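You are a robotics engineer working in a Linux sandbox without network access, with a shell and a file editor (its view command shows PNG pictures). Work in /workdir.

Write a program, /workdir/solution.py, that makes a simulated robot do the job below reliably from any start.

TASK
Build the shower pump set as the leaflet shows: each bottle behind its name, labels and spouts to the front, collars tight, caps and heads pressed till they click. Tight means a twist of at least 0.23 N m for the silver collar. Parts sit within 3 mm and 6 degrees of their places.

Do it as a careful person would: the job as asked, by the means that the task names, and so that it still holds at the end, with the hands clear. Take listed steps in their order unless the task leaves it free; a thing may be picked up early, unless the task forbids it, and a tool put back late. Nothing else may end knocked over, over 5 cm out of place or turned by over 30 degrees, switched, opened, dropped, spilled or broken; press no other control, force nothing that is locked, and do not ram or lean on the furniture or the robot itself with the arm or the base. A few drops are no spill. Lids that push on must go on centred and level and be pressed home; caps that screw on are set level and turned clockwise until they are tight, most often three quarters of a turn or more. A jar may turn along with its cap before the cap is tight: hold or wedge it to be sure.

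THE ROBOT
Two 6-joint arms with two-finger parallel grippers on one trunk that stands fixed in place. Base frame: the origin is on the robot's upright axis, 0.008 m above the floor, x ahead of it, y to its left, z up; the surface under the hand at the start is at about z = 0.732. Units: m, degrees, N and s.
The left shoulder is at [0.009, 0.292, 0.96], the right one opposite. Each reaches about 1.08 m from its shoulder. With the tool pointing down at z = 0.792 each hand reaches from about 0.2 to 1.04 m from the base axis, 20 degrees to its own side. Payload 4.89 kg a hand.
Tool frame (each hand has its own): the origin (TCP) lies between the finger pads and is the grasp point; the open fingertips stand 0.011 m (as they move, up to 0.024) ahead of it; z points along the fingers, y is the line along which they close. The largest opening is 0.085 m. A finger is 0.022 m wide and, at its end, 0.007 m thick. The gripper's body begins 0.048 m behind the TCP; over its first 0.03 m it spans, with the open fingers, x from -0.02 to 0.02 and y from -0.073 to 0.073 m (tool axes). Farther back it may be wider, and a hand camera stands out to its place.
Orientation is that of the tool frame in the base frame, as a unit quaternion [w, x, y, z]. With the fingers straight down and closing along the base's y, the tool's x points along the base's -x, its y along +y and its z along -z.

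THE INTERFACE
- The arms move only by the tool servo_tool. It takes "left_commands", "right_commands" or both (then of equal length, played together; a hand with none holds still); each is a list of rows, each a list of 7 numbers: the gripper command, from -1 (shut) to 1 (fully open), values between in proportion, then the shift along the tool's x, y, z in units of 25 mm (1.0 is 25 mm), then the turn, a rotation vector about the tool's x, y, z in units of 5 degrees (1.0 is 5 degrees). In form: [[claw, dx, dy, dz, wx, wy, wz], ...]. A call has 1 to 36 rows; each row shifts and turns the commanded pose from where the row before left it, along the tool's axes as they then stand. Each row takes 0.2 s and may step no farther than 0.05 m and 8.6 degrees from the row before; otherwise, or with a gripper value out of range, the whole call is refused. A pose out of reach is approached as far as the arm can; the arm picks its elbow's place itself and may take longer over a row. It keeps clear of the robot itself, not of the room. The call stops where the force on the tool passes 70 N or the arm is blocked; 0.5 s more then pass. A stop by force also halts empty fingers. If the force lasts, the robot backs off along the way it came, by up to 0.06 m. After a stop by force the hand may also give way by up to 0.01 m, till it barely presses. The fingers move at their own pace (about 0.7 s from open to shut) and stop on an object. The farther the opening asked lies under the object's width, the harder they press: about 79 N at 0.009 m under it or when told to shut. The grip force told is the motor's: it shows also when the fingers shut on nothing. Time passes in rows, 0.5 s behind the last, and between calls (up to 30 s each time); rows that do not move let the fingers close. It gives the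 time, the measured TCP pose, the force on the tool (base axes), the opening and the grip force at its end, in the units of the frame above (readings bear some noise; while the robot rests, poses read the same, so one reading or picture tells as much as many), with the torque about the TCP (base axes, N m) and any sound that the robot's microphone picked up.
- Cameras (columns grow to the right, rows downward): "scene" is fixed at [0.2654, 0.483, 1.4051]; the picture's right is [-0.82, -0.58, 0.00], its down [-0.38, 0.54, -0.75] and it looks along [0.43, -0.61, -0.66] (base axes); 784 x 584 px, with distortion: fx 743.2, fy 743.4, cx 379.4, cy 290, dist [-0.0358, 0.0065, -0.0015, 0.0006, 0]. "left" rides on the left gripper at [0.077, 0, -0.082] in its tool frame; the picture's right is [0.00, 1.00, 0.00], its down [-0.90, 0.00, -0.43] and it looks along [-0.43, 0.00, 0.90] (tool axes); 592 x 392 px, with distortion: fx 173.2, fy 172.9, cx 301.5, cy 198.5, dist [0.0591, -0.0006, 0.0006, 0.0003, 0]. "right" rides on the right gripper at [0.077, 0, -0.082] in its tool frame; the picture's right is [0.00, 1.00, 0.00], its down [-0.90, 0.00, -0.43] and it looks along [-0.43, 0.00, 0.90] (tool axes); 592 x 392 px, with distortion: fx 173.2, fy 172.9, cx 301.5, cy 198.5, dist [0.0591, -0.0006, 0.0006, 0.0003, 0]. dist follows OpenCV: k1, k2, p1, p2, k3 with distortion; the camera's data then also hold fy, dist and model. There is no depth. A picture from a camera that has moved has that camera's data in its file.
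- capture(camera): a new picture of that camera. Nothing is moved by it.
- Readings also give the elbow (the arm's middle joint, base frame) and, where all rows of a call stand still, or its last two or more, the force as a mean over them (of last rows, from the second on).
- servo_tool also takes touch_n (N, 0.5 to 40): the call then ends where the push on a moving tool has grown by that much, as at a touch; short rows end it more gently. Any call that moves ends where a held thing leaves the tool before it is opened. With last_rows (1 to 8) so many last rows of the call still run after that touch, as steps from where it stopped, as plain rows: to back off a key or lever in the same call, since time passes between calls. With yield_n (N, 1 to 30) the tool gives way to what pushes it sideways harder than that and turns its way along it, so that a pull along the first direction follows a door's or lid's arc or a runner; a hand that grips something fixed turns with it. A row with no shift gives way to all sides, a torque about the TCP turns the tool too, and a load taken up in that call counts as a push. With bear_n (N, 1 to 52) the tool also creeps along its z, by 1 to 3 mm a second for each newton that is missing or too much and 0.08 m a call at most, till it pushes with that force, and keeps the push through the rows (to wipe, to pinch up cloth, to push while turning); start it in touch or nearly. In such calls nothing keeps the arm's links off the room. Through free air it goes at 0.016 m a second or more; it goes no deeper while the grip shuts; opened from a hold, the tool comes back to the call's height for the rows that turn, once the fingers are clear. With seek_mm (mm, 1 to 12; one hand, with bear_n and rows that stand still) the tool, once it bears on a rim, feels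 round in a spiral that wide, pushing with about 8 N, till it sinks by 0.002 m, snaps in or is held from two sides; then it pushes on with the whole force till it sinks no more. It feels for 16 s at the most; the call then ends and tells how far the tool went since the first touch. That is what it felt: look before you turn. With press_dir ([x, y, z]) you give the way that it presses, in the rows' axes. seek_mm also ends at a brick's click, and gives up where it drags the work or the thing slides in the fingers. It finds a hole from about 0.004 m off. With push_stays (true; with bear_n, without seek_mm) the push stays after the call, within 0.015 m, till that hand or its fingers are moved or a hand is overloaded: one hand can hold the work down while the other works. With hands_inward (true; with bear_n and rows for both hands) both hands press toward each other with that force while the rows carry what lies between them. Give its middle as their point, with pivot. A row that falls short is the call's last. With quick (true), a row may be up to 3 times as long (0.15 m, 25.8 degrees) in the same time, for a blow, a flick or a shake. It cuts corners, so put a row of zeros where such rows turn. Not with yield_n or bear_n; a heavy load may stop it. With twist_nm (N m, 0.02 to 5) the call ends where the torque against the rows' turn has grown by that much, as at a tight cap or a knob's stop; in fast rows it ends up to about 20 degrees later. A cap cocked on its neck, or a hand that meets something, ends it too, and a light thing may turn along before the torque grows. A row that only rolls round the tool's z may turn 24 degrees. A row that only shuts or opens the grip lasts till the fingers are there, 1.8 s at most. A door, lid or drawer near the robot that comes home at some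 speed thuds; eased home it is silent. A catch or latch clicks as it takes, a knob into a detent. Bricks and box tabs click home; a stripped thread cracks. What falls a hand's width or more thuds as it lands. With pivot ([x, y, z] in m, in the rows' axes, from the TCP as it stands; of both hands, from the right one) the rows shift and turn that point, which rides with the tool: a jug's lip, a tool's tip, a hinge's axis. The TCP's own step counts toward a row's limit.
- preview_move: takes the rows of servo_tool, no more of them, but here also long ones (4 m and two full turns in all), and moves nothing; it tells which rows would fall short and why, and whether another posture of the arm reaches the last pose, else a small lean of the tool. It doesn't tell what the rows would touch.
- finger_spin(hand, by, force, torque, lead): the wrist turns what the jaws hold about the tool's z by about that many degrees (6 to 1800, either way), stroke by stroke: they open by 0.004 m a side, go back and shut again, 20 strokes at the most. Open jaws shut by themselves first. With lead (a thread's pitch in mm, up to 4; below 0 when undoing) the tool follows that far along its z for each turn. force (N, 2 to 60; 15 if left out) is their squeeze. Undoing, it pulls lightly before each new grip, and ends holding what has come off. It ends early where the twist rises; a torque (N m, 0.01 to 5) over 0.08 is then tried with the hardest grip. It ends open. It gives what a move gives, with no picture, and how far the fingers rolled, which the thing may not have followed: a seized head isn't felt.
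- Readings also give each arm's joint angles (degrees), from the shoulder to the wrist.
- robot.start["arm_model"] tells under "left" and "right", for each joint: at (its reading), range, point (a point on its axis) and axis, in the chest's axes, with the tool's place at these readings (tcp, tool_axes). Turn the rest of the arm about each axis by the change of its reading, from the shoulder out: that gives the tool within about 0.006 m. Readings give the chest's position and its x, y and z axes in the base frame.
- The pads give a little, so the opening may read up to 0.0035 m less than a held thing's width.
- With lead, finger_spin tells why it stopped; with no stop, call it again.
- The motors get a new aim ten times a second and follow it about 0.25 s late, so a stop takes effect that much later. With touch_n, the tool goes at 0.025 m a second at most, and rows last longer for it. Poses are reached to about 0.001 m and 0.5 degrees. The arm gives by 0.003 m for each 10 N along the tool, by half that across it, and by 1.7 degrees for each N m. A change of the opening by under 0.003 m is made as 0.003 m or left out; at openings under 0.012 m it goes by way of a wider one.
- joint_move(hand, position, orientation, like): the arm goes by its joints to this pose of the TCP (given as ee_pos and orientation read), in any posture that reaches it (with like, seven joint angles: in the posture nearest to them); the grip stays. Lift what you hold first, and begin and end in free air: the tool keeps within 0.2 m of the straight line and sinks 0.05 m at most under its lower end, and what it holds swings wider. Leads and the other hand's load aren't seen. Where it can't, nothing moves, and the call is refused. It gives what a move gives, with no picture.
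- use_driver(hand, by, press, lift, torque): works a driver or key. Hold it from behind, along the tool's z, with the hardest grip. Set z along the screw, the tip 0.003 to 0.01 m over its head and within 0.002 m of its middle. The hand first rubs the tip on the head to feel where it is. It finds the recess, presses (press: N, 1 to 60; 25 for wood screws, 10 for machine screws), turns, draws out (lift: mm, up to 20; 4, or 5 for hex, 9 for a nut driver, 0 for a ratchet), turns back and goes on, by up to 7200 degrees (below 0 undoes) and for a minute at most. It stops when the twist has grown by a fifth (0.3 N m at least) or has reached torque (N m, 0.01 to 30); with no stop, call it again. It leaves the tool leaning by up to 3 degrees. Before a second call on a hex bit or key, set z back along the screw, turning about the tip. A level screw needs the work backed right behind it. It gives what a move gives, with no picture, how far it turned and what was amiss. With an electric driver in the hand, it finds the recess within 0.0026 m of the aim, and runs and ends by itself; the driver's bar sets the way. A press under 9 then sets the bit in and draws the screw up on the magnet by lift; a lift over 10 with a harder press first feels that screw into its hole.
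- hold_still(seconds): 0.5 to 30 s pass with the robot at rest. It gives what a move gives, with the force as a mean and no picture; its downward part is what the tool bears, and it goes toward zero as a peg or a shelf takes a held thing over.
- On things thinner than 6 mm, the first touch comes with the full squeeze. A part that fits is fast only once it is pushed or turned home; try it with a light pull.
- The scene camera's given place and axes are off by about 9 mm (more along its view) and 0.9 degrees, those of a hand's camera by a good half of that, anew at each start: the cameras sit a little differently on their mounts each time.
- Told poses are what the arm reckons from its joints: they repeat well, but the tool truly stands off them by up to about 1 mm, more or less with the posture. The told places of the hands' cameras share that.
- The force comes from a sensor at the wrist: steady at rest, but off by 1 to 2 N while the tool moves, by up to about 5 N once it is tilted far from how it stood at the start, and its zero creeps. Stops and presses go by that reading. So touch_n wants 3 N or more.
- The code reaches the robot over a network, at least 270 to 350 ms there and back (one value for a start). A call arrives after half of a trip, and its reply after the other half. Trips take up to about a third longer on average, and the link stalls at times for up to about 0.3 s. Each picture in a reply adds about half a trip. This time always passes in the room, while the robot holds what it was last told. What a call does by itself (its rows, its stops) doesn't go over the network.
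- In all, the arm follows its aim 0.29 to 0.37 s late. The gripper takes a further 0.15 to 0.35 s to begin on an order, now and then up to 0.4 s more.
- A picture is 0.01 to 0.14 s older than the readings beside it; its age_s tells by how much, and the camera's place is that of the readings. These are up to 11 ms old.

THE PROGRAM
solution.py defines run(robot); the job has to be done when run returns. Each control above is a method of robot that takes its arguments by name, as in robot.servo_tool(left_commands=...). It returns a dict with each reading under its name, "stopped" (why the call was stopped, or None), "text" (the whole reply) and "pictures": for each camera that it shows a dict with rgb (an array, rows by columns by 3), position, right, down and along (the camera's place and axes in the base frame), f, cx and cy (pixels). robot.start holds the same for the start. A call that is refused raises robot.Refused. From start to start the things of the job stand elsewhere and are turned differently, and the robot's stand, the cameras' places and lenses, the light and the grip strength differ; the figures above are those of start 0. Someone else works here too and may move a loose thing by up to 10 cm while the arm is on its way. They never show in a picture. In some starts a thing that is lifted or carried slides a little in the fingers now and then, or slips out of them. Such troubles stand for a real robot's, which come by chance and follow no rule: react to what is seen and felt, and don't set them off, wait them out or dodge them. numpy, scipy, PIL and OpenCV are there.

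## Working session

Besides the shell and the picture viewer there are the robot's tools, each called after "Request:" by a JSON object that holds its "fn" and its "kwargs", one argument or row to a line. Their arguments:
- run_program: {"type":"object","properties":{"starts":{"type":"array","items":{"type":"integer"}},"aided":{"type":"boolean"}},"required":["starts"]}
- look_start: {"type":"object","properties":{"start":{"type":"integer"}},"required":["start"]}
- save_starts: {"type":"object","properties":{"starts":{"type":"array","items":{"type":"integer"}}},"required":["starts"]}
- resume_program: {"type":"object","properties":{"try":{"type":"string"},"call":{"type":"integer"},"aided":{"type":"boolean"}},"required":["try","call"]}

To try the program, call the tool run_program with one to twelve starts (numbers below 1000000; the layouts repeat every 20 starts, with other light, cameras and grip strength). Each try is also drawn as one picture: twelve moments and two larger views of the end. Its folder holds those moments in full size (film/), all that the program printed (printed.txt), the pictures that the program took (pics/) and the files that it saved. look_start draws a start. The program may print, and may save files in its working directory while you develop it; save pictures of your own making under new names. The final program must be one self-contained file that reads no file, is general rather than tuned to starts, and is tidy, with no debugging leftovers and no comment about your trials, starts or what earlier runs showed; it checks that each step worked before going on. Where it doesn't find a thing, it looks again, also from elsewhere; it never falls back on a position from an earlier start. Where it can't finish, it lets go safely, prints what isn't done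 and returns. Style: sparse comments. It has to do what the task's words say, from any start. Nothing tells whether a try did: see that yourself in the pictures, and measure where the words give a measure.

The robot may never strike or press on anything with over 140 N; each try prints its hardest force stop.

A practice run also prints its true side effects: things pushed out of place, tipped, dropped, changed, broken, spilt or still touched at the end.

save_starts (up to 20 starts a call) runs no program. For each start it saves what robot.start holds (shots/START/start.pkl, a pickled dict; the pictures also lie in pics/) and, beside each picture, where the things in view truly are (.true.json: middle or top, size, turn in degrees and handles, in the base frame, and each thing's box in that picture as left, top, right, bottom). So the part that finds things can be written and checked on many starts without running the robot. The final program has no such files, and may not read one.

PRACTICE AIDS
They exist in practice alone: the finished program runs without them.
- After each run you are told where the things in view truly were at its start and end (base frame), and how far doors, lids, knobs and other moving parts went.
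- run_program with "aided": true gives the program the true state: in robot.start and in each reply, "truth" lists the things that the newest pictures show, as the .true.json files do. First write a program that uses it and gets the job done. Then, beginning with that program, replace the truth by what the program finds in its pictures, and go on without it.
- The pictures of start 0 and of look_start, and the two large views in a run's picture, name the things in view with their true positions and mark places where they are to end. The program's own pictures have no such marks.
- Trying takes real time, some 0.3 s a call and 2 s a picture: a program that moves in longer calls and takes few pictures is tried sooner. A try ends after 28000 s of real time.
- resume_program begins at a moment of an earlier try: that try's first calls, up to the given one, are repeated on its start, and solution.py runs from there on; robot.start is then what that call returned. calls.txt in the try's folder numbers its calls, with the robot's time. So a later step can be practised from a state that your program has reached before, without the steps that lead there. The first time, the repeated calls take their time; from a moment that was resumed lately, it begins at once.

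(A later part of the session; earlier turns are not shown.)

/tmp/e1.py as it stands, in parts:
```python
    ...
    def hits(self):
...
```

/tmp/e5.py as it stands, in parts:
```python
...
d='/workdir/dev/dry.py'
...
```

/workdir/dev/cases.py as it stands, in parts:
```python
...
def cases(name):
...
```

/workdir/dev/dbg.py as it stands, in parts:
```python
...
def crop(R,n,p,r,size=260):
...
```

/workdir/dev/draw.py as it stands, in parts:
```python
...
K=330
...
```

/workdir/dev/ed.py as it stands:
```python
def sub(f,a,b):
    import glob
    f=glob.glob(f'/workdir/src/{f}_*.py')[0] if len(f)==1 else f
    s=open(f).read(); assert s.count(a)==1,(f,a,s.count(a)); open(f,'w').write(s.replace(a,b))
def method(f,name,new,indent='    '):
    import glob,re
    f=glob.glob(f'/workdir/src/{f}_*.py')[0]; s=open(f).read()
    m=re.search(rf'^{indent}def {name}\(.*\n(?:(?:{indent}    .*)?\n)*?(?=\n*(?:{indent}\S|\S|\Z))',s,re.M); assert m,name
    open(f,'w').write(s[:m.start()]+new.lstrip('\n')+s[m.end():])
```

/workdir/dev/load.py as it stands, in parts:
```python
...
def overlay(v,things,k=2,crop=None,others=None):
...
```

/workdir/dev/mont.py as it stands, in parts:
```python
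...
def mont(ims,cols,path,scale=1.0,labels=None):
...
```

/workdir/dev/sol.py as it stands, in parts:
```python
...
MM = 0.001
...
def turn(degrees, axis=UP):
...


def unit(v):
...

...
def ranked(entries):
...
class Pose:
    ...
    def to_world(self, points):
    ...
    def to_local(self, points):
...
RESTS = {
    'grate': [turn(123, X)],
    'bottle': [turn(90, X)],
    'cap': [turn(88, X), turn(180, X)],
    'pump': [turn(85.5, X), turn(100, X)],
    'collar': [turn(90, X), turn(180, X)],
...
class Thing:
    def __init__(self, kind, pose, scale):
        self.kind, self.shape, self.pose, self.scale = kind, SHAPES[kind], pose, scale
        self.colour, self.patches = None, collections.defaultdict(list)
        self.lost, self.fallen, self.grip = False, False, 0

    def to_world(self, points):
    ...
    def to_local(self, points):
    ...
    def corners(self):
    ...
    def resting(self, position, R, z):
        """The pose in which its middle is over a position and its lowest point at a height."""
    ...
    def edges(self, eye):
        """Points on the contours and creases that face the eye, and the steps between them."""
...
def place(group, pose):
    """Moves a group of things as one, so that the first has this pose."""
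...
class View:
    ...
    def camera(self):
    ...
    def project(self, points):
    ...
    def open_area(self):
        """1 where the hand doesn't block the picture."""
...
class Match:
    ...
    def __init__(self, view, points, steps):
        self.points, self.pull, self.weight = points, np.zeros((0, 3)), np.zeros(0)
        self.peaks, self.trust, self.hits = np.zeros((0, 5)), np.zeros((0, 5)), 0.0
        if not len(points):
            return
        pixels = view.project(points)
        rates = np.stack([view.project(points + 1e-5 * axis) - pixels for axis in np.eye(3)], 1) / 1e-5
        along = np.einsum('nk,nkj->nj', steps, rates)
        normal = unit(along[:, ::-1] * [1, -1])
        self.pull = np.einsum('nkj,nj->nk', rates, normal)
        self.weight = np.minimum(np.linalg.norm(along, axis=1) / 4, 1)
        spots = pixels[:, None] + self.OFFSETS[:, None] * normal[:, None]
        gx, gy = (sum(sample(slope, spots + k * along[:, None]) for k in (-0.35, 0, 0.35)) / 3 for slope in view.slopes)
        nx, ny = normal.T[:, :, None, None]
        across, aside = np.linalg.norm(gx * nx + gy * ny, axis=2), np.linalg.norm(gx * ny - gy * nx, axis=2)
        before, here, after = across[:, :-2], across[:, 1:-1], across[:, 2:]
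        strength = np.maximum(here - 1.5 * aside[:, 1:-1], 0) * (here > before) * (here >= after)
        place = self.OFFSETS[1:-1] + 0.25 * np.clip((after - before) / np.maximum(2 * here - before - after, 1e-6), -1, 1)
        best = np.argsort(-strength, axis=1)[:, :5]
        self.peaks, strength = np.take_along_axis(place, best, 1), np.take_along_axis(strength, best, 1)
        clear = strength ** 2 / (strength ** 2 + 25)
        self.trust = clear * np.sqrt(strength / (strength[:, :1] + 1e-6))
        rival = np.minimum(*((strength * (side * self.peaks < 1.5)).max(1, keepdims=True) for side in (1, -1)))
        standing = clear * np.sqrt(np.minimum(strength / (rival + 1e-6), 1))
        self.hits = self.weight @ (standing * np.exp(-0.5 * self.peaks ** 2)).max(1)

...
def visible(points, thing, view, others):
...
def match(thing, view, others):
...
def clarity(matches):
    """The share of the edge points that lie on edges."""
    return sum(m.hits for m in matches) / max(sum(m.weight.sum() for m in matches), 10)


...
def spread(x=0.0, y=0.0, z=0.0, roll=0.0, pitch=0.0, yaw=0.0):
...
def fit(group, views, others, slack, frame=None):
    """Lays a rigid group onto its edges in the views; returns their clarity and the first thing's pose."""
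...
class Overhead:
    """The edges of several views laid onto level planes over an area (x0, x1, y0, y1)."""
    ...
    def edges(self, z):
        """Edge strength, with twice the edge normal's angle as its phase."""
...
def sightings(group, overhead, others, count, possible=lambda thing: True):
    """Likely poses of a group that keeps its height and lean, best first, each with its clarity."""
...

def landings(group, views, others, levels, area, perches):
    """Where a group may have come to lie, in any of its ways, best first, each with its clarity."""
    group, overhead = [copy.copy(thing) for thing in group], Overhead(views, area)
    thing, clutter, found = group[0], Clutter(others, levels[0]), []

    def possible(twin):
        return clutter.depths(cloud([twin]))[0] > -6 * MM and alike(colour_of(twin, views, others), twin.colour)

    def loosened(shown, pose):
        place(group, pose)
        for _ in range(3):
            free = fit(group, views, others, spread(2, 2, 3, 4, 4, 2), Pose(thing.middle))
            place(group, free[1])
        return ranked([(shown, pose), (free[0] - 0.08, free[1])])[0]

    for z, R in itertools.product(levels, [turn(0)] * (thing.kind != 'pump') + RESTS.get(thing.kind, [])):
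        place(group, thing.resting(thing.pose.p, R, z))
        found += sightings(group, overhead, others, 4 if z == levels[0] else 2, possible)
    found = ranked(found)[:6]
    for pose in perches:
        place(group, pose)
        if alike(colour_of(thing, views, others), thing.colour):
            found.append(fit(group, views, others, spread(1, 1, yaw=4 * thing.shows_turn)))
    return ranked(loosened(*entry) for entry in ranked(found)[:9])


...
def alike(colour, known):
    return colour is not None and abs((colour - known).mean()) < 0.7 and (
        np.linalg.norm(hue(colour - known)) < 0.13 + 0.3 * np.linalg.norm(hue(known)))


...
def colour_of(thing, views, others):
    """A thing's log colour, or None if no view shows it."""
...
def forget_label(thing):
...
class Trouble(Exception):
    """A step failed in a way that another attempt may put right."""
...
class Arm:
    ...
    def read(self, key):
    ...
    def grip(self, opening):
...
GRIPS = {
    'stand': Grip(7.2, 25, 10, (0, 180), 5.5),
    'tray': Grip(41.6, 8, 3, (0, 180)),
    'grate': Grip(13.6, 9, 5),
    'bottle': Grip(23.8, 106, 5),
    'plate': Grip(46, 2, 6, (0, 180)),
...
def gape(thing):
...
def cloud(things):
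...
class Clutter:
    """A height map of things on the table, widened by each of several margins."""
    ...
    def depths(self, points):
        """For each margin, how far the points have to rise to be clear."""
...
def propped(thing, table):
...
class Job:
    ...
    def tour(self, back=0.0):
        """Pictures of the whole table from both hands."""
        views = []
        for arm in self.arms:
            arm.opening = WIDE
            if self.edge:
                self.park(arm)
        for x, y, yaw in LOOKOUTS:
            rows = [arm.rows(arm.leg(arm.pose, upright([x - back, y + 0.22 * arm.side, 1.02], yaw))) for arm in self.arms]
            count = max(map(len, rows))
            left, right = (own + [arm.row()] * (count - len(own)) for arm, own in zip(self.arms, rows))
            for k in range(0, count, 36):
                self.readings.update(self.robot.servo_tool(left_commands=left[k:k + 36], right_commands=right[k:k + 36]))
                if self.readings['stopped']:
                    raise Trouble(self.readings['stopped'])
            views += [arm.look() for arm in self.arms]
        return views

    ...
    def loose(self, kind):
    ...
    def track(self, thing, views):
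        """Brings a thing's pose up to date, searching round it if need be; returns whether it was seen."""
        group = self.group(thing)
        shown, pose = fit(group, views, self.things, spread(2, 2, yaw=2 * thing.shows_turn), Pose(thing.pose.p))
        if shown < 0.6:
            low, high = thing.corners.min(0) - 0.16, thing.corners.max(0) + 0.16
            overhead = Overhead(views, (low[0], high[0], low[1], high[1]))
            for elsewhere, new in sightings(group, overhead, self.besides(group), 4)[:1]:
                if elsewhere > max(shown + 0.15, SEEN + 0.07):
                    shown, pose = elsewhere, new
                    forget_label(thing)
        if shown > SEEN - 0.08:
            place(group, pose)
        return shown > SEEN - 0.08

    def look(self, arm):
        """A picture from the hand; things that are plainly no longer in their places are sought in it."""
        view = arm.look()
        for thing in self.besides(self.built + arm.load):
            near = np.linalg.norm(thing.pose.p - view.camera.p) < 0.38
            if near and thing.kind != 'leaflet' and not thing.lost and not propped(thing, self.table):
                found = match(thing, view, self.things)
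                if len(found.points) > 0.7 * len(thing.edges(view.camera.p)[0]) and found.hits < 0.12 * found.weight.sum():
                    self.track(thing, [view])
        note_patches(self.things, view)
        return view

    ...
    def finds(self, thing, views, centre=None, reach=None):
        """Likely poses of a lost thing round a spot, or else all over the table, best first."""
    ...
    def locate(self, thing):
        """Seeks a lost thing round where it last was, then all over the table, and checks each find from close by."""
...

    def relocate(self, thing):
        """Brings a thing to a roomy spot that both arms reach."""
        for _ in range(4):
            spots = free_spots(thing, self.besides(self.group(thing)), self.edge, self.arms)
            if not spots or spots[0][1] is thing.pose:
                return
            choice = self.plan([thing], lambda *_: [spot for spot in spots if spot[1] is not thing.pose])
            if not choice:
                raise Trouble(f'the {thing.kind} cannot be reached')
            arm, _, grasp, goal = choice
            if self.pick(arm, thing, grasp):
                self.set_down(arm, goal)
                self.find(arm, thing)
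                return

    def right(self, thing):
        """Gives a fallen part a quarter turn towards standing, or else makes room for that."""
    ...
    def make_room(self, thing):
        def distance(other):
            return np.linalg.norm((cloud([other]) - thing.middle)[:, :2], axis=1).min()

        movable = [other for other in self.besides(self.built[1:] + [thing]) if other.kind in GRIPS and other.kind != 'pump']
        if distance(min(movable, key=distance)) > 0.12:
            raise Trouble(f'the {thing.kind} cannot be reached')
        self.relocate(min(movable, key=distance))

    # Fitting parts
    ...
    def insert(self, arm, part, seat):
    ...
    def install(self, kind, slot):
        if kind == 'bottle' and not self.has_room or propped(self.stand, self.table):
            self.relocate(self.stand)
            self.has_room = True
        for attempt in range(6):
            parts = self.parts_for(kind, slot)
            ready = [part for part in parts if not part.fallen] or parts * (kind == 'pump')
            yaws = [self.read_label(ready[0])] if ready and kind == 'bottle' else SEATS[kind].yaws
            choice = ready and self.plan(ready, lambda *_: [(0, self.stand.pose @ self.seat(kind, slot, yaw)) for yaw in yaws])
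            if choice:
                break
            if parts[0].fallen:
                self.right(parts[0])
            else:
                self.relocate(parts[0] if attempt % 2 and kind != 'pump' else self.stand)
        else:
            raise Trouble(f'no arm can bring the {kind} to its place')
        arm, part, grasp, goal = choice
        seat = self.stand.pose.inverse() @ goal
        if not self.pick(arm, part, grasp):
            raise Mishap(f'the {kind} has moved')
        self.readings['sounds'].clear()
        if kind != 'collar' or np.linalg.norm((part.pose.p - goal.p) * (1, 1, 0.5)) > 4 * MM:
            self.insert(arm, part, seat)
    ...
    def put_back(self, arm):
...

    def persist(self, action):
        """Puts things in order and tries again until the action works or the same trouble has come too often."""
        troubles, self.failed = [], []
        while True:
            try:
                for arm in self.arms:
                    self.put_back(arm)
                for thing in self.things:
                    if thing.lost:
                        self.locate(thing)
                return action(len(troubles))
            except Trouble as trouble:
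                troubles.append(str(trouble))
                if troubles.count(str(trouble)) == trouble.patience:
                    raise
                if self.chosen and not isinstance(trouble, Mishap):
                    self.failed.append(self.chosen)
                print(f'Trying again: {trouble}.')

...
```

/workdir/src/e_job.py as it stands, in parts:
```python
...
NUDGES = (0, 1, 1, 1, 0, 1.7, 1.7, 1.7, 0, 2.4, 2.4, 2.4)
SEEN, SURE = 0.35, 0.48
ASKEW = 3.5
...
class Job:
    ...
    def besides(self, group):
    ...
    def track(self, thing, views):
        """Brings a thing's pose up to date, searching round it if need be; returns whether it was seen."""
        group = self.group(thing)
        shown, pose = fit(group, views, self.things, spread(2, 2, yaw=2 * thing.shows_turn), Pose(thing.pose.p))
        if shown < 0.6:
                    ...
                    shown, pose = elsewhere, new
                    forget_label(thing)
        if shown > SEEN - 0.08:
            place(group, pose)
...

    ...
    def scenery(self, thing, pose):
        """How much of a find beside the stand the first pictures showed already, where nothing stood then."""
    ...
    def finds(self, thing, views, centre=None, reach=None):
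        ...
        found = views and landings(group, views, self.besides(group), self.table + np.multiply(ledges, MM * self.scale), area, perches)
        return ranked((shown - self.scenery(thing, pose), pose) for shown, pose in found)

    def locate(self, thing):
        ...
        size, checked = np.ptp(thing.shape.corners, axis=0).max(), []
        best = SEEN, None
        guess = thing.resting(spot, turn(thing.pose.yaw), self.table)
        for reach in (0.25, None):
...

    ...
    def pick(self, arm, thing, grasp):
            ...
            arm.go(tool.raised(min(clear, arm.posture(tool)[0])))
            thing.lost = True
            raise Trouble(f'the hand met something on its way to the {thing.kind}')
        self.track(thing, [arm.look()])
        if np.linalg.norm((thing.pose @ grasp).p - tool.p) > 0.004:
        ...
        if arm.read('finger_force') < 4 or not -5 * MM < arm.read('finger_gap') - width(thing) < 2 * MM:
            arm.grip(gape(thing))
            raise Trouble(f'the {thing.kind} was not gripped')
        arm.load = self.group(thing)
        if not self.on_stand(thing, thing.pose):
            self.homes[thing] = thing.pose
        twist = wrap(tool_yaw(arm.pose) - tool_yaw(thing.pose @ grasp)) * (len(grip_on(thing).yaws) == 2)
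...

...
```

```bash
cd /workdir && cat > /tmp/e.py <<'EOF'
import sys; sys.path.insert(0,'dev')
from ed import *
method('b','landings','''
def unexplained(view, things, covers):
    """A copy of a view in which the edges of these things are blocked."""
    view, area = copy.copy(view), view.open_area.copy()
    for thing in things:
        points, steps = thing.edges(view.camera.p)
        ends = (points[:, None] + steps[:, None] * [[-0.5], [0.5]])[visible(points, thing, view, things + covers)]
        cv2.polylines(area, (view.project(ends) * 16).astype(np.int32), False, 0, 2, shift=4)
    view.open_area = area
    return view


def evidence(group, views, others, doubt):
    """The clarity of the edges that nothing else accounts for; the other edges count against it by `doubt`."""
    near = [other for other in others if np.linalg.norm(other.middle - group[0].middle) < 0.3]
    own = [match(thing, view, near + group) for view in (unexplained(v, near, group) for v in views) for thing in group]
    whole = sum(match(thing, view, group).weight.sum() for view in views for thing in group)
    return sum(m.hits for m in own) / max(doubt * whole + (1 - doubt) * sum(m.weight.sum() for m in own), 10)


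def landings(group, views, others, levels, area, perches):
    """Where a group may have come to lie, in any of its ways, best first, each with its evidence."""
    group, overhead = [copy.copy(thing) for thing in group], Overhead(views, area)
    thing, clutter, found = group[0], Clutter(others, levels[0]), []

    def possible(twin):
        return clutter.depths(cloud([twin]))[0] > -6 * MM and alike(colour_of(twin, views, others), twin.colour)

    def weighed(pose, doubt):
        place(group, pose)
        return evidence(group, views, others, doubt) * alike(colour_of(thing, views, others), thing.colour), pose, doubt

    def loosened(score, pose, doubt):
        place(group, pose)
        for _ in range(3):
            place(group, fit(group, views, others, spread(2, 2, 3, 4, 4, 2), Pose(thing.middle))[1])
        return ranked([(score, pose), (weighed(thing.pose, doubt)[0] - 0.08, thing.pose)])[0]

    for z, R in itertools.product(levels, [turn(0)] * (thing.kind != 'pump') + RESTS.get(thing.kind, [])):
        place(group, thing.resting(thing.pose.p, R, z))
        found += [weighed(pose, 0.4) for _, pose in sightings(group, overhead, others, 4 if z == levels[0] else 2, possible)]
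    perched = []
    for pose in perches:
        place(group, pose)
        perched.append(weighed(fit(group, views, others, spread(1, 1, yaw=4 * thing.shows_turn))[1], 0.05))
    return ranked(loosened(*entry) for entry in ranked(found)[:6] + ranked(perched)[:3])
''','')
sub('b','''abs((colour - known).mean()) < 0.7 and (''','''-0.45 < (colour - known).mean() < 0.6 and (''')
EOF
python /tmp/e.py; cat > dev/t_locate.py <<'EOF'
# replays the looks that followed each drop: python dev/t_locate.py RUNPREFIX [starts]
from cases import *
def one(name):
    out=[]
    for R,n,j,t,V,spot,truth in cases(name):
        k=t.kind; t0=time.time(); j.track(j.stand,V); F=j.finds(t,V,spot,.25)
        if not F: out.append((crop(R,V[1].n,spot*1e3,100,150),f'{name[-3:]} {k} none')); continue
        t.pose=F[0][1]; mid=t.middle
        other=max([0]+[a for a,p in F if np.linalg.norm(p.to_world(t.shape.middle)-mid)>.04]); v=max(V,key=lambda v:match(t,v,j.things).hits); r=25 if k in('cap','collar','head') else 75
        out.append((overlay(v,[t],75//r,(mid,r),j.things),f'{name[-2:]} {F[0][0]*100:.0f}/{other*100:.0f} t{t.pose.tilt:.0f}'))
        print(f'{time.time()-t0:.0f}s',end=' ',flush=True)
    return out
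if __name__=='__main__':
    import multiprocessing as mp; cv2.setNumThreads(1)
    N=[f'{sys.argv[1]}_start{s}' for s in sys.argv[2:]]; I=sum(mp.Pool(2).map(one,N,1),[]); mont([i for i,_ in I],10,'pics/m.png',labels=[l for _,l in I])
EOF
time OMP_NUM_THREADS=1 python dev/t_locate.py 025 102 103 104 105 106 107 108 109 110 111
```

```text
7s 9s 5s 7s 6s 6s 17s 13s 20s 13s 9s 9s 19s 9s 9s 5s 19s 6s 8s 5s 9s 6s 6s 8s 5s 7s 6s 7s 8s 9s 8s 9s 9s 9s 10s 4s 9s 
real	2m52.663s
user	5m41.593s
sys	0m0.833s
```

View /workdir/pics/m.png

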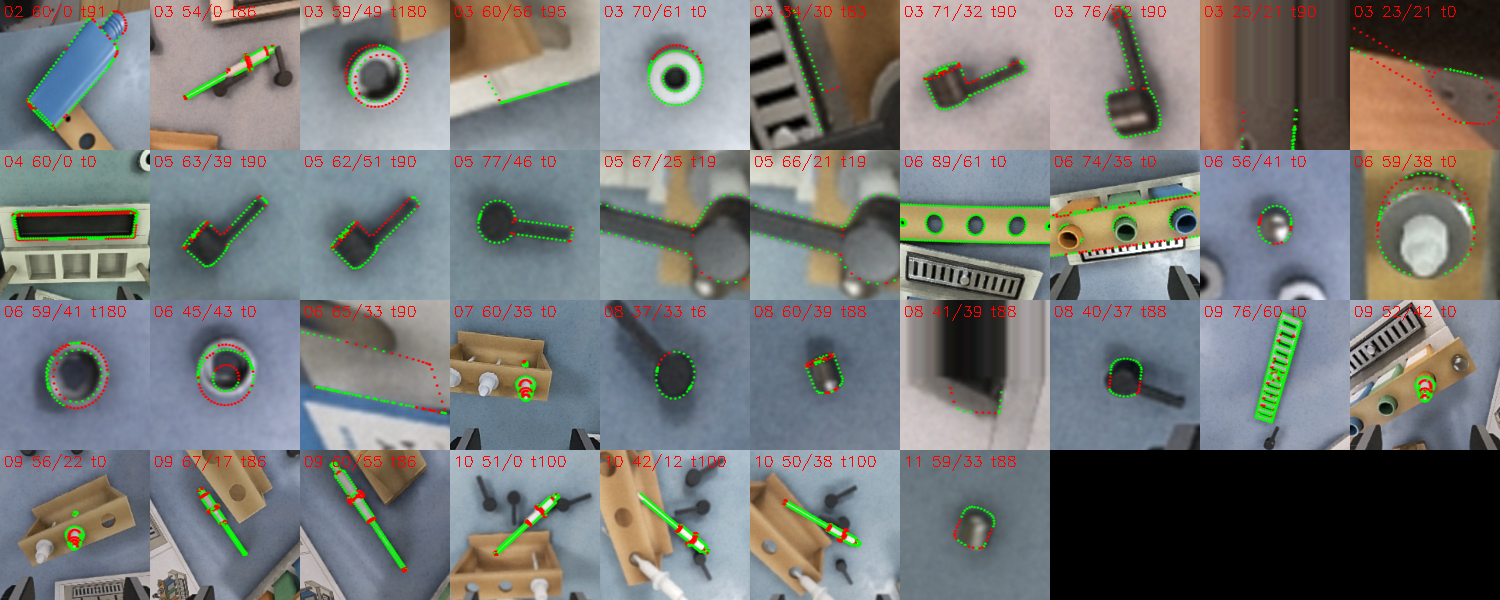

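```bash
cd /workdir && cat > /tmp/a.py <<'EOF'
import sys; sys.path.insert(0,'dev')
from cases import *
I=[]
for name,nn in (('025_start103',380),('025_start106',679)):
  for R,n,j,t,V,spot,truth in cases(name):
    if n!=nn: continue
    s0=j.stand.pose; j.track(j.stand,V); print('stand moved',(j.stand.pose.p-s0.p).round(4),j.stand.pose.yaw-s0.yaw); F=j.finds(t,V,spot,.25); t.pose=F[0][1]; print(F[0][0],t.middle,j.stand.to_local(t.middle),j.table,[u['centre'] for u in truth if 'stand' in u['name']][:1],j.stand.middle)
    I+=[overlay(v,j.things[1:],1) for v in V]
mont(I,3,'pics/m.png')
EOF
OMP_NUM_THREADS=1 python /tmp/a.py
```

```text
stand moved [-0.0005  0.0011  0.    ] -0.03223995914892441
0.5973512972718957 [0.56894569 0.17505325 0.78192789] [0.11972396 0.00970508 0.03331135] 0.7466543542978457 [[0.59, 0.05, 0.817]] [0.59051149 0.05139422 0.81754095]
stand moved [-0.0008  0.0001  0.    ] -0.12199391322423025
0.6481118561737186 [ 0.50911213 -0.08530164  0.80364291] [0.10982759 0.02870636 0.05162909] 0.749983541604298 [[0.608, -0.057, 0.82]] [ 0.62333488 -0.05767962  0.82012261]
```

View /workdir/pics/m.png

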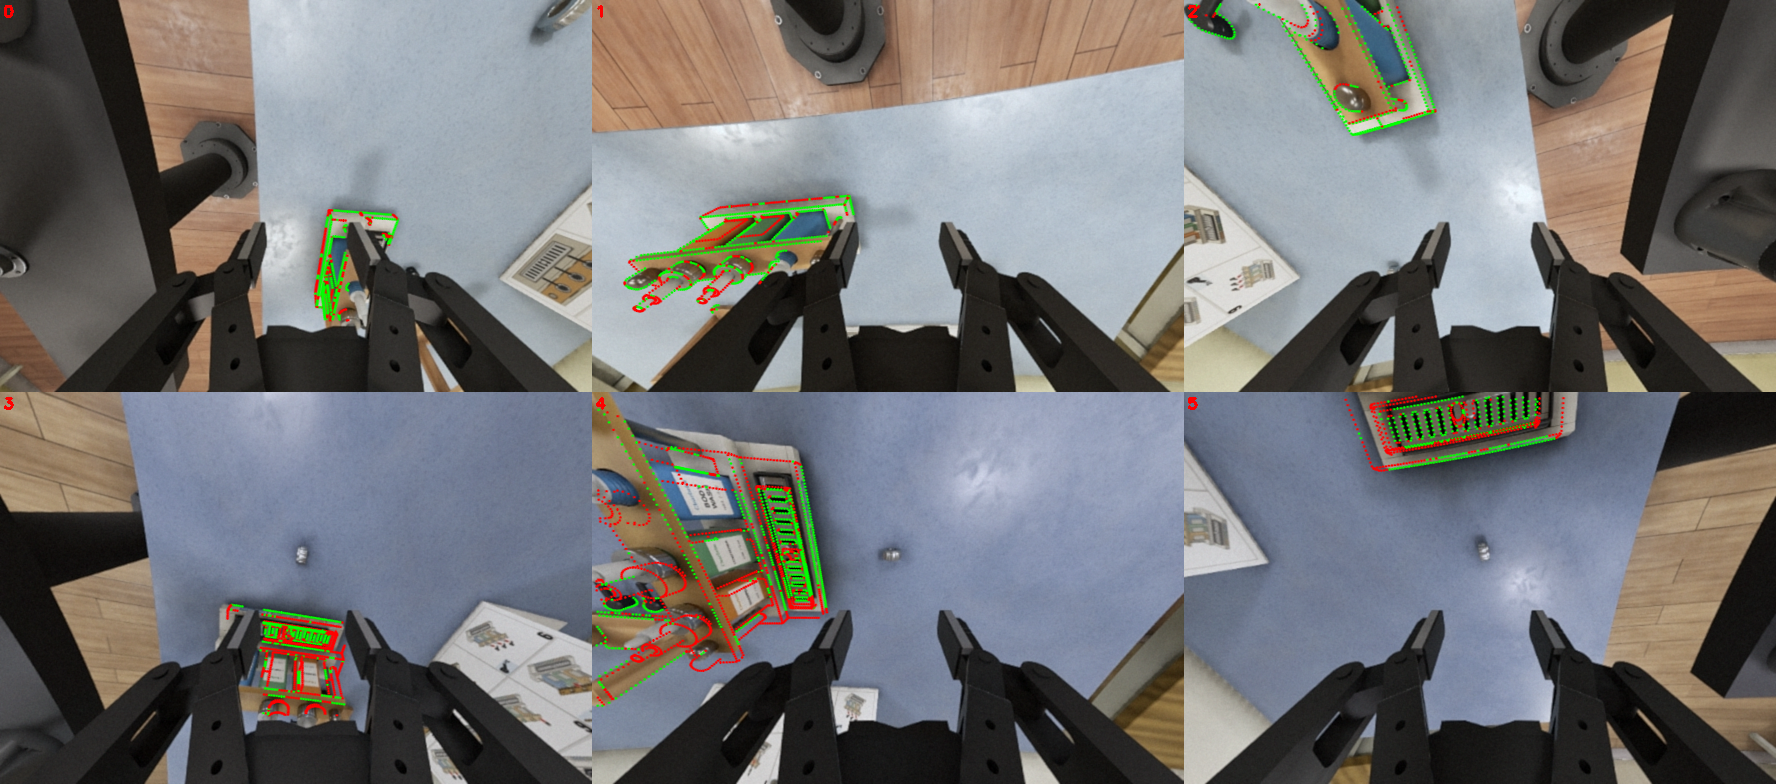

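```bash
cd /workdir && grep -n "\.hits" src/*.py dev/*.py | cut -c1-120; cat > /tmp/e.py <<'EOF'
import sys; sys.path.insert(0,'dev')
from ed import *
sub('b','''np.zeros((0, 5)), np.zeros((0, 5)), 0.0''','''np.zeros((0, 5)), np.zeros((0, 5)), np.zeros(0)''')
sub('b','''self.hits = self.weight @ (standing''','''self.hits = self.weight * (standing''')
sub('b','''    return sum(m.hits for m in matches) / max(''','''    return sum(m.hits.sum() for m in matches) / max(''')
sub('e','''found.hits < 0.12 * found.weight.sum()''','''found.hits.sum() < 0.12 * found.weight.sum()''')
method('b','evidence','''
def evidence(group, views, others, doubt):
    """The clarity, averaged over directions, of edges that nothing else accounts for; the rest count as missing by `doubt`."""
    def moment(matches, key):
        ways, amounts = unit(np.vstack([m.pull[:, :2] for m in matches])), np.concatenate([getattr(m, key) for m in matches])
        return ways.T * amounts @ ways

    near = [other for other in others if np.linalg.norm(other.middle - group[0].middle) < 0.3]
    own = [match(thing, view, near + group) for view in (unexplained(v, near, group) for v in views) for thing in group]
    whole = [match(thing, view, group) for view in views for thing in group]
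    expected = (1 - doubt) * moment(own, 'weight') + doubt * moment(whole, 'weight') + np.eye(2)
    return np.trace(np.linalg.solve(expected, moment(own, 'hits'))) / 2
''','')
EOF
python /tmp/e.py; sed -i 's/j.things).hits)/j.things).hits.sum())/' dev/t_locate.py; time OMP_NUM_THREADS=1 python dev/t_locate.py 025 102 103 104 105 106 107 108 109 110 111
```

```text
src/b_vision.py:76:        self.peaks, self.trust, self.hits = np.zeros((0, 5)), np.zeros((0, 5)), 0.0
src/b_vision.py:98:        self.hits = self.weight @ (standing * np.exp(-0.5 * self.peaks ** 2)).max(1)
src/b_vision.py:121:    return sum(m.hits for m in matches) / max(sum(m.weight.sum() for m in matches), 10)
src/b_vision.py:308:    return sum(m.hits for m in own) / max(doubt * whole + (1 - doubt) * sum(m.weight.sum() for m in 
src/e_job.py:140:                if len(found.points) > 0.7 * len(thing.edges(view.camera.p)[0]) and found.hits < 0.12 *
dev/load.py:58:    return sum(m.hits for m in ms)/sum(m.weight.sum() for m in ms)
dev/sol.py:314:        self.peaks, self.trust, self.hits = np.zeros((0, 5)), np.zeros((0, 5)), 0.0
dev/sol.py:336:        self.hits = self.weight @ (standing * np.exp(-0.5 * self.peaks ** 2)).max(1)
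dev/sol.py:359:    return sum(m.hits for m in matches) / max(sum(m.weight.sum() for m in matches), 10)
dev/sol.py:546:    return sum(m.hits for m in own) / max(doubt * whole + (1 - doubt) * sum(m.weight.sum() for m in own),
dev/sol.py:1131:                if len(found.points) > 0.7 * len(thing.edges(view.camera.p)[0]) and found.hits < 0.12 * 
dev/t_feat.py:19:            W=lambda M:sum(m.weight.sum() for m in M); H=lambda M:sum(m.hits for m in M)
dev/t_intr.py:17:        q=sum(m.hits for m in ms)/sum(m.weight.sum() for m in ms)
dev/t_locate.py:9:        other=max([0]+[a for a,p in F if np.linalg.norm(p.to_world(t.shape.middle)-mid)>.04]); v=max(V
dev/t_margin.py:16:            def sc(t): ms=[match(t,v,T) for v in V]; return sum(m.hits for m in ms)/max(sum(m.weight.
7s 9s 5s 7s 6s 6s 16s 12s 20s 13s 9s 10s 19s 10s 10s 19s 5s 6s 8s 5s 6s 9s 5s 8s 5s 7s 6s 7s 8s 9s 8s 9s 9s 9s 10s 4s 9s 
real	2m53.192s
user	5m40.540s
sys	0m0.868s
```

View /workdir/pics/m.png

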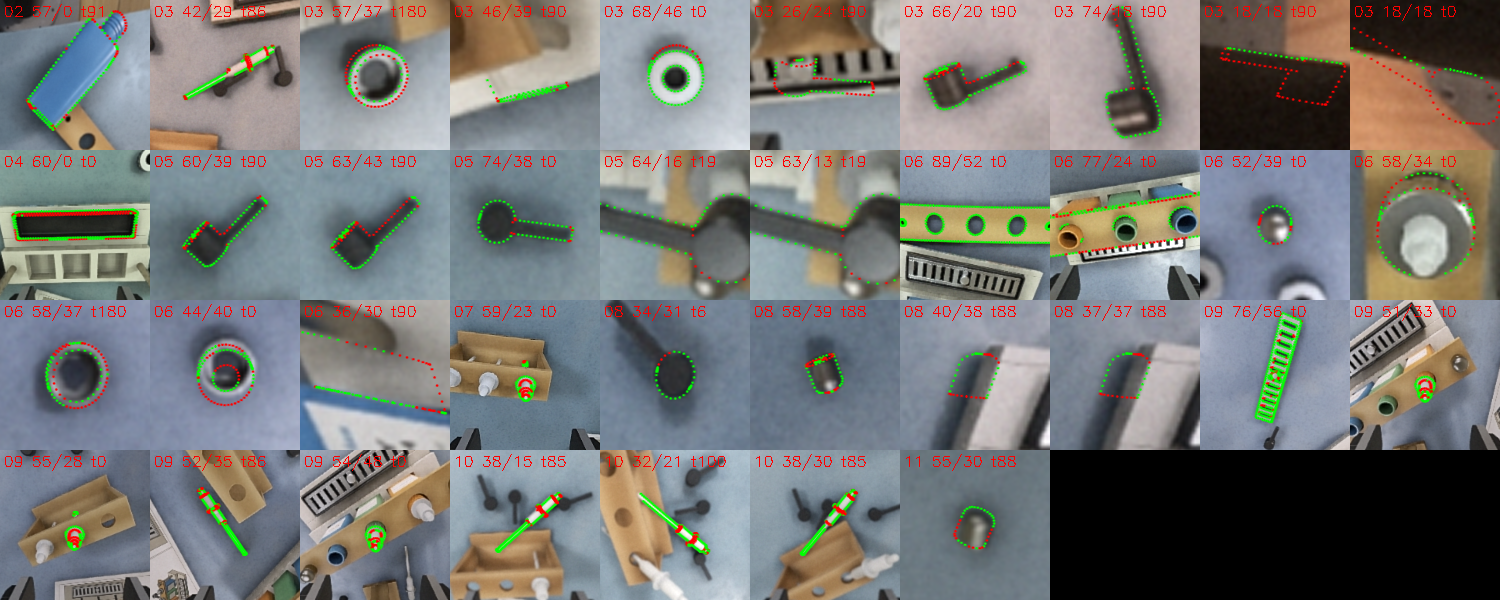

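```bash
cd /workdir && cat > /tmp/a.py <<'EOF'
import sys; sys.path.insert(0,'dev')
from cases import *
I=[];L=[]
for name,nn in (('025_start103',(316,)),('025_start106',(631,652,679))):
  for R,n,j,t,V,spot,truth in cases(name):
    if n not in nn: continue
    ns=[v['n'] for v in R.d['views'] if v['n']>n][:6]; V=[R.view(x) for x in ns]
    tr=[u for v in V for u in (R.d['truth'].get(v.n) or []) if 'collar' in u['name'] and u['centre'][2]<.8]; u=min(tr,key=lambda u:np.linalg.norm(np.array(u['centre'])-spot)); c=np.array(u['centre']); print(n,u['centre'],u['size'],j.scale,j.table)
    F=j.finds(t,V,c,.06); print([(round(a,2),round(p.tilt),(1e3*(p.to_world(t.shape.middle)-c)).round().tolist()) for a,p in F])
    t.pose=F[0][1]
    for v in V[3:]: I+=[crop(R,v.n,c*1e3,20,240),overlay(v,[t],6,(c,20),j.things)]
mont(I,6,'pics/m.png')
EOF
OMP_NUM_THREADS=1 python /tmp/a.py
```

```text
316 [0.555, 0.217, 0.754] [0.034, 0.034, 0.017] 1.045916156064084 0.7466543542978457
[(np.float64(0.51), 180, [1.0, 0.0, 1.0]), (np.float64(0.19), 90, [-3.0, -15.0, 9.0]), (np.float64(0.17), 180, [55.0, -40.0, 23.0]), (np.float64(0.16), 0, [56.0, -41.0, 22.0]), (np.float64(0.15), 0, [27.0, -28.0, 130.0]), (np.float64(0.14), 90, [-39.0, -51.0, 47.0])]
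631 [0.737, 0.188, 0.758] [0.033, 0.033, 0.017] 1.0358952033955209 0.749983541604298
[(np.float64(0.6), 180, [-1.0, 0.0, 0.0]), (np.float64(0.4), 0, [0.0, -5.0, -0.0]), (np.float64(0.29), 90, [2.0, 6.0, 8.0]), (np.float64(0.29), 90, [2.0, 5.0, 8.0]), (np.float64(0.2), 90, [-10.0, 2.0, 8.0]), (np.float64(0.17), 90, [5.0, -12.0, 8.0])]
652 [0.721, 0.184, 0.758] [0.033, 0.033, 0.017] 1.0358952033955209 0.749983541604298
[(np.float64(0.52), 180, [-0.0, -0.0, 0.0]), (np.float64(0.19), 0, [1.0, -5.0, -0.0]), (np.float64(-0.02), 90, [3.0, -3.0, 8.0]), (np.float64(-0.05), 90, [-3.0, -3.0, 8.0])]
679 [0.622, 0.147, 0.767] [0.033, 0.033, 0.017] 1.0358952033955209 0.749983541604298
[(np.float64(0.39), 90, [0.0, -1.0, -1.0]), (np.float64(0.31), 90, [0.0, -1.0, -1.0])]
```

View /workdir/pics/m.png

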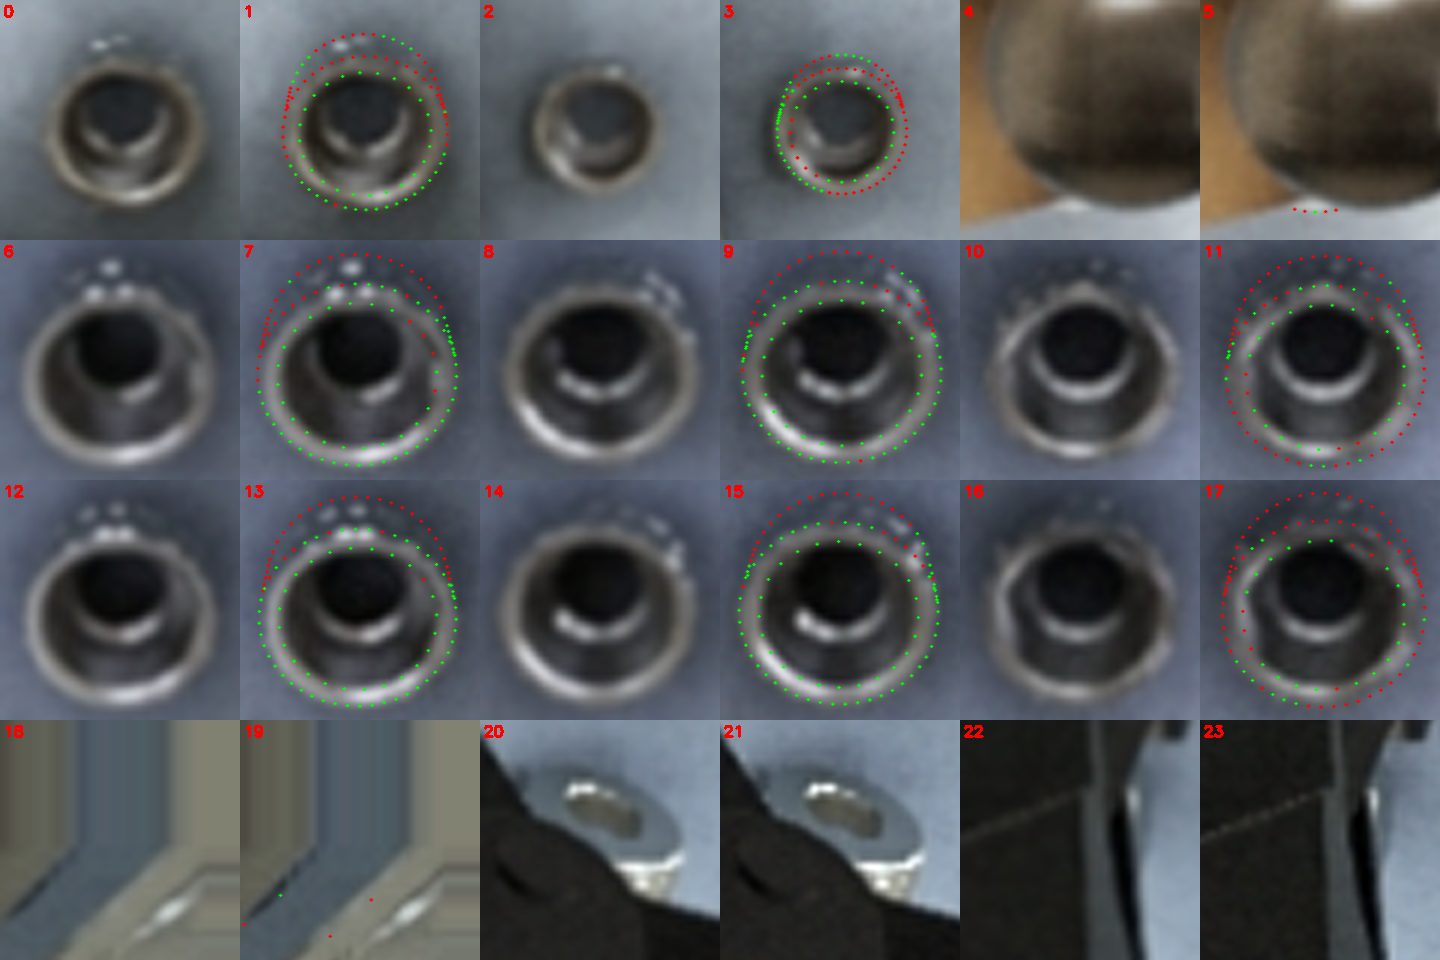

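```bash
cd /workdir && cat > /tmp/e.py <<'EOF'
import sys; sys.path.insert(0,'dev')
from ed import *
sub('a','''        self.lost, self.fallen, self.grip = False, False, 0
''','''        self.lost, self.fallen, self.grip, self.misses = False, False, 0, []
''')
sub('e','''        return ranked((shown - self.scenery(thing, pose), pose) for shown, pose in found)
''','''        return ranked((shown - self.scenery(thing, pose) - 0.06 * sum(np.linalg.norm(pose.p - p) < 0.015 for p in thing.misses), pose)
                      for shown, pose in found)
''')
sub('e','''        best = SEEN, None
''','''        best = FAINT, None
''')
sub('e','''SEEN, SURE = 0.35, 0.48''','''FAINT, SEEN, SURE = 0.27, 0.35, 0.47''')
s=open('src/e_job.py').read().replace('SEEN - 0.08','FAINT'); open('src/e_job.py','w').write(s)
sub('e','''            arm.grip(gape(thing))
            raise Trouble(f'the {thing.kind} was not gripped')
''','''            arm.grip(gape(thing))
            thing.lost = True
            thing.misses.append(thing.pose.p)
            raise Trouble(f'the {thing.kind} was not gripped')
''')
sub('e','''            thing.lost = True
            raise Trouble(f'the hand met''','''            thing.lost = True
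            thing.misses.append(thing.pose.p)
            raise Trouble(f'the hand met''')
EOF
python /tmp/e.py; cat > /tmp/a.py <<'EOF'
import sys; sys.path.insert(0,'dev')
from cases import *
for R,n,j,t,V,spot,truth in cases('025_start106'):
    if n<600: continue
    thing=j.stand; group=j.group(thing)
    for W in [V]+[[v] for v in V]:
        shown,pose=fit(group,W,j.things,spread(2,2,yaw=2),Pose(thing.pose.p)); low, high = thing.corners.min(0) - 0.16, thing.corners.max(0) + 0.16
        print(n,round(shown,2),(pose.p*1e3).round(),[(round(a,2),(p.p*1e3).round().tolist()) for a,p in sightings(group,Overhead(W,(low[0],high[0],low[1],high[1])),j.besides(group),4)[:2]])
EOF
OMP_NUM_THREADS=1 python /tmp/a.py | sed 's/np.float64//g'
```

```text
631 0.45 [624. -58. 751.] [((0.14), [600.0, -5.0, 751.0]), ((0.11), [532.0, -77.0, 751.0])]
631 0.47 [624. -59. 751.] [((0.18), [621.0, 30.0, 751.0]), ((0.18), [646.0, 38.0, 751.0])]
631 0.43 [625. -58. 751.] [((0.24), [636.0, -73.0, 751.0]), ((0.21), [604.0, 5.0, 751.0])]
631 0.56 [625. -59. 751.] [((0.19), [655.0, -17.0, 751.0]), ((0.18), [627.0, -16.0, 751.0])]
652 0.42 [624. -59. 751.] [((0.1), [613.0, 16.0, 751.0]), ((0.08), [686.0, 13.0, 751.0])]
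652 0.36 [625. -58. 751.] [((0.16), [672.0, -20.0, 751.0]), ((0.17), [686.0, -19.0, 751.0])]
652 0.44 [624. -59. 751.] [((0.22), [586.0, 16.0, 751.0]), ((0.17), [612.0, 16.0, 751.0])]
652 0.55 [623. -59. 751.] [((0.08), [600.0, 8.0, 751.0]), ((0.05), [636.0, 61.0, 751.0])]
679 0.43 [624. -58. 751.] [((0.57), [608.0, -57.0, 751.0]), ((0.47), [606.0, -126.0, 751.0])]
679 0.4 [623. -58. 751.] [((0.16), [654.0, 28.0, 751.0]), ((0.19), [629.0, -52.0, 751.0])]
679 0.4 [625. -57. 751.] [((0.2), [630.0, 1.0, 751.0]), ((0.18), [548.0, 3.0, 751.0])]
679 0.58 [624. -59. 751.] [((0.23), [570.0, -22.0, 751.0]), ((0.21), [582.0, -22.0, 751.0])]
```

```bash
cd /workdir && cat > /tmp/e.py <<'EOF'
import sys; sys.path.insert(0,'dev')
from ed import *
sub('e','''            for elsewhere, new in sightings(group, overhead, self.besides(group), 4)[:1]:
                if elsewhere > max(shown + 0.15, SEEN + 0.07):
                    shown, pose = elsewhere, new
                    forget_label(thing)
''','''            nearby = fit(group, views, self.things, spread(8, 8, yaw=5 * thing.shows_turn), Pose(thing.pose.p))
            elsewhere, new = ranked([nearby] + sightings(group, overhead, self.besides(group), 4)[:1])[0]
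            if elsewhere > max(shown + (0.07 if thing is self.stand else 0.15), SEEN + 0.07):
                shown, pose = elsewhere, new
                forget_label(thing)
''')
sub('e','''    def relocate(self, thing):
''','''    def portable(self, thing):
        if thing is self.stand:
            return len(self.loose('bottle')) == 3
        return thing.kind in GRIPS and thing.kind != 'pump' and thing not in self.built and not thing.fallen

    def relocate(self, thing):
''')
sub('e','''        movable = [other for other in self.besides(self.built[1:] + [thing]) if other.kind in GRIPS and other.kind != 'pump']
        if distance(min(movable, key=distance)) > 0.12:
            raise Trouble(f'the {thing.kind} cannot be reached')
        self.relocate(min(movable, key=distance))
''','''        nearest = min(filter(self.portable, self.besides([thing])), key=distance, default=None)
        if not nearest or distance(nearest) > 0.12:
            raise Trouble(f'the {thing.kind} cannot be reached')
        self.relocate(nearest)
''')
sub('e','''        if kind == 'bottle' and not self.has_room or propped(self.stand, self.table):
''','''        if self.portable(self.stand) and (kind == 'bottle' and not self.has_room or propped(self.stand, self.table)):
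''')
sub('e','''            if parts[0].fallen:
                self.right(parts[0])
            else:
                self.relocate(parts[0] if attempt % 2 and kind != 'pump' else self.stand)
''','''            movable = list(filter(self.portable, (self.stand, parts[0])))
            if parts[0].fallen:
                self.right(parts[0])
            elif movable:
                self.relocate(movable[attempt % len(movable)])
''')
sub('e','''                for arm in self.arms:
                    self.put_back(arm)
                for thing in self.things:
                    if thing.lost:
                        self.locate(thing)
                return action''','''                self.recover()
                return action''')
sub('e','''    def persist(self, action):
''','''    def recover(self):
        """Empties the hands and finds what is lost; parts that fell with the stand are fitted anew."""
        for arm in self.arms:
            self.put_back(arm)
        shaken = self.stand.lost and self.portable(self.stand)
        for thing in self.things:
            if thing.lost:
                self.locate(thing)
        while shaken and len(self.built) > 1:
            self.steps.insert(0, (self.built.pop().kind, 0))

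    def persist(self, action):
''')
EOF
python /tmp/e.py; export OMP_NUM_THREADS=1; time python dev/dry.py 2>&1 | cut -c1-260
```

```text
20 traL graL staL botL botL botL plaL capL capR pumR pumR pumR colL colL colL heaR heaR heaR | sim 758s calls 258 cpu 20
21 traL graR staL10 botL botL botL plaL10 capL capR pumR10 pumR10 pumR10 colL colL colL heaR heaR heaR | sim 769s calls 264 cpu 20
22 traL graR staL botL botL botL plaL capR capL pumR20 pumR20 pumR20 colL colL colL heaL heaR heaL | sim 947s calls 287 cpu 22
23 traL graL staL botL botL botL plaL capR capL pumR10 pumR20 pumR20 colL colL colL heaL heaL heaL | sim 922s calls 282 cpu 22
25 traL graL10 staL botL botL botL plaL capL capR pumR10 pumR pumR colL colL colL heaR heaL heaR10 | sim 779s calls 266 cpu 20
24 traL graL staL botL botL botL plaL capL capR pumR pumR pumR colL colL colL heaR heaR heaR | sim 777s calls 261 cpu 22
26 traR graR staR botL10 botL10 botL plaL capR capL pumR pumR pumR colL colL colL heaR heaR10 heaR10 | sim 849s calls 271 cpu 20
27 traR graR staR botL botL10 botL10 plaL capR capL pumR pumR pumR colL colL colL heaR heaR heaR | sim 827s calls 271 cpu 21
28 traL graL staL botR botL botL plaL capL capR10 pumR pumR pumR colL colL colL heaL heaR heaR | sim 777s calls 263 cpu 20
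29 traL graL botL10 botL botL plaL capL capR pumR pumR pumR colR colL colL heaR heaR heaR | sim 782s calls 263 cpu 21
30 traR graR staR botL botL botL plaL capL capR pumR pumR pumR colL colL colL heaR heaR10 heaR10 | sim 779s calls 263 cpu 18
31 traL graL botL botL botL plaR capL capL pumR10 pumR pumR colL colL colL heaL heaL heaL10 | sim 743s calls 253 cpu 21
32 traR graR10 staR botR botL botL plaL capR capL pumR pumR pumR colL colL colL heaR heaR heaR | sim 847s calls 271 cpu 21
33 traR graR staL10 botL20 botL botL plaL capL capR pumR10 pumR10 pumR10 colL colL colL heaR heaR heaR | sim 783s calls 265 cpu 19
34 traR10 graR10 staR10 botL botL botL20 plaL capR capL pumR pumR pumR colL colL colL heaR heaR heaR | sim 924s calls 281 cpu 23
35 traR graR staR botL10 botL botL plaL capR capL pumR pumR pumR colL colL colL heaL heaR heaR10 | sim 885s calls 274 cpu 22
36 traR graR10 staR botL10 botL botL plaL capL capR pumR pumR pumR colL colL colL heaL heaL heaR | sim 779s calls 261 cpu 20
37 traL graL staL botL botL botL10 plaL capL capR pumR10 pumR pumR colL colL colL heaR heaR heaR | sim 765s calls 263 cpu 21
38 traL graR staL botL botR botL10 plaL capL capR10 pumR pumR pumR colL colR colR heaL heaR heaR | sim 837s calls 273 cpu 23
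39 traL graL botL botL botL plaL capR capL pumR pumR pumR colL colL colL heaR heaL heaL | sim 829s calls 265 cpu 23
real	3m30.888s
user	6m38.149s
sys	0m16.261s
```

```bash
cd /workdir && python - <<'EOF'
import sys; sys.path.insert(0,'dev')
from ed import *
sub('e','''        shaken = self.stand.lost and self.portable(self.stand)
        for thing in self.things:
            if thing.lost:
                self.locate(thing)
        while shaken and len(self.built) > 1:
            self.steps.insert(0, (self.built.pop().kind, 0))
''','''        for thing in [thing for thing in self.things if thing.lost]:
            self.locate(thing)
            while thing is self.stand and self.portable(thing) and len(self.built) > 1:
                self.steps.insert(0, (self.built.pop().kind, 0))
''')
EOF
export OMP_NUM_THREADS=1; time python dev/dry_right.py 20 21 22 23 24 25 26 27 28 29 2>&1 | cut -c1-300
```

```text
21 <grate123> graR*33 <bottle90> botL* botR*35 <cap180> capR*35 capL*35 <pump86> pumR*(19) pumR*35 <collar90> colL*35 <head90> <room> !!the head cannot be reached [ 0.86 -0.23] | sim 991s calls 333 cpu 28
20 <grate123> graL*33 <bottle90> botL*(21) botR*35 <cap180> capR*35 capL*35 <pump100> pumL* pumL*55 <collar90> colL*35 <head90> heaR* heaL* heaL* heaL* heaL* heaL* !!no arm can bring the head to its place [ 0.68 -0.09] | sim 1123s calls 392 cpu 36
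22 <grate123> graL*33 <bottle90> botL* botL*35(7) <cap180> capR*35 capL*35 <pump100> pumR*55(25) <collar90> colL*35 <head90> heaR*35 | sim 1155s calls 361 cpu 27
23 <grate123> graL*33 <bottle90> botL* botR*35 <cap180> capR*35 capR*35 <pump86> pumR*35 <collar180> colL*35 colL*35 <head90> heaL* heaL*35 | sim 1176s calls 372 cpu 30
24 <grate123> graL*33 <bottle90> botL* botL*35(7) <cap180> capR*55 capL*35 <pump86> pumR*30 pumL*35 <collar180> colL*35 colL*35 <head180> heaR*35 heaR*35 | sim 1107s calls 370 cpu 33
25 <grate123> graL*33 <bottle90> botL* botL*35 <cap88> capL*35 <pump86> pumR* pumL*35 <collar90> colL*35 <head90> heaR* heaR*35 | sim 1019s calls 348 cpu 30
26 <grate123> graL*33 <bottle90> botL* botL*35(7) <cap88> capR*35 <pump86> pumR*30(19) pumL*35 <collar180> colL*35 colL*35 <head90> <room> !!the head cannot be reached [ 0.73 -0.21] | sim 1028s calls 331 cpu 27
27 <grate123> graL*33 <bottle90> botL* botL*35 <cap88> capR*30 capL*35 <pump86> pumR* pumL*35 <collar90> colL* colL*35 <head180> heaR*35 heaL* heaL*35 | sim 1185s calls 391 cpu 34
28 <grate123> graL*33 <bottle90> botL*35 <cap88> capR*35 <pump86> pumR*55 <collar180> colL*35 colR*35 <head90> heaL*35 | sim 983s calls 329 cpu 24
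29 <grate123> graL*33 <bottle90> botL*35 <cap180> capR*35 capL*35 <pump100> pumR* pumL*55 <collar180> colL*35 colL*35 <head90> heaL* heaL*35 | sim 1126s calls 367 cpu 31
real	2m41.813s
user	4m50.992s
sys	0m8.562s
```

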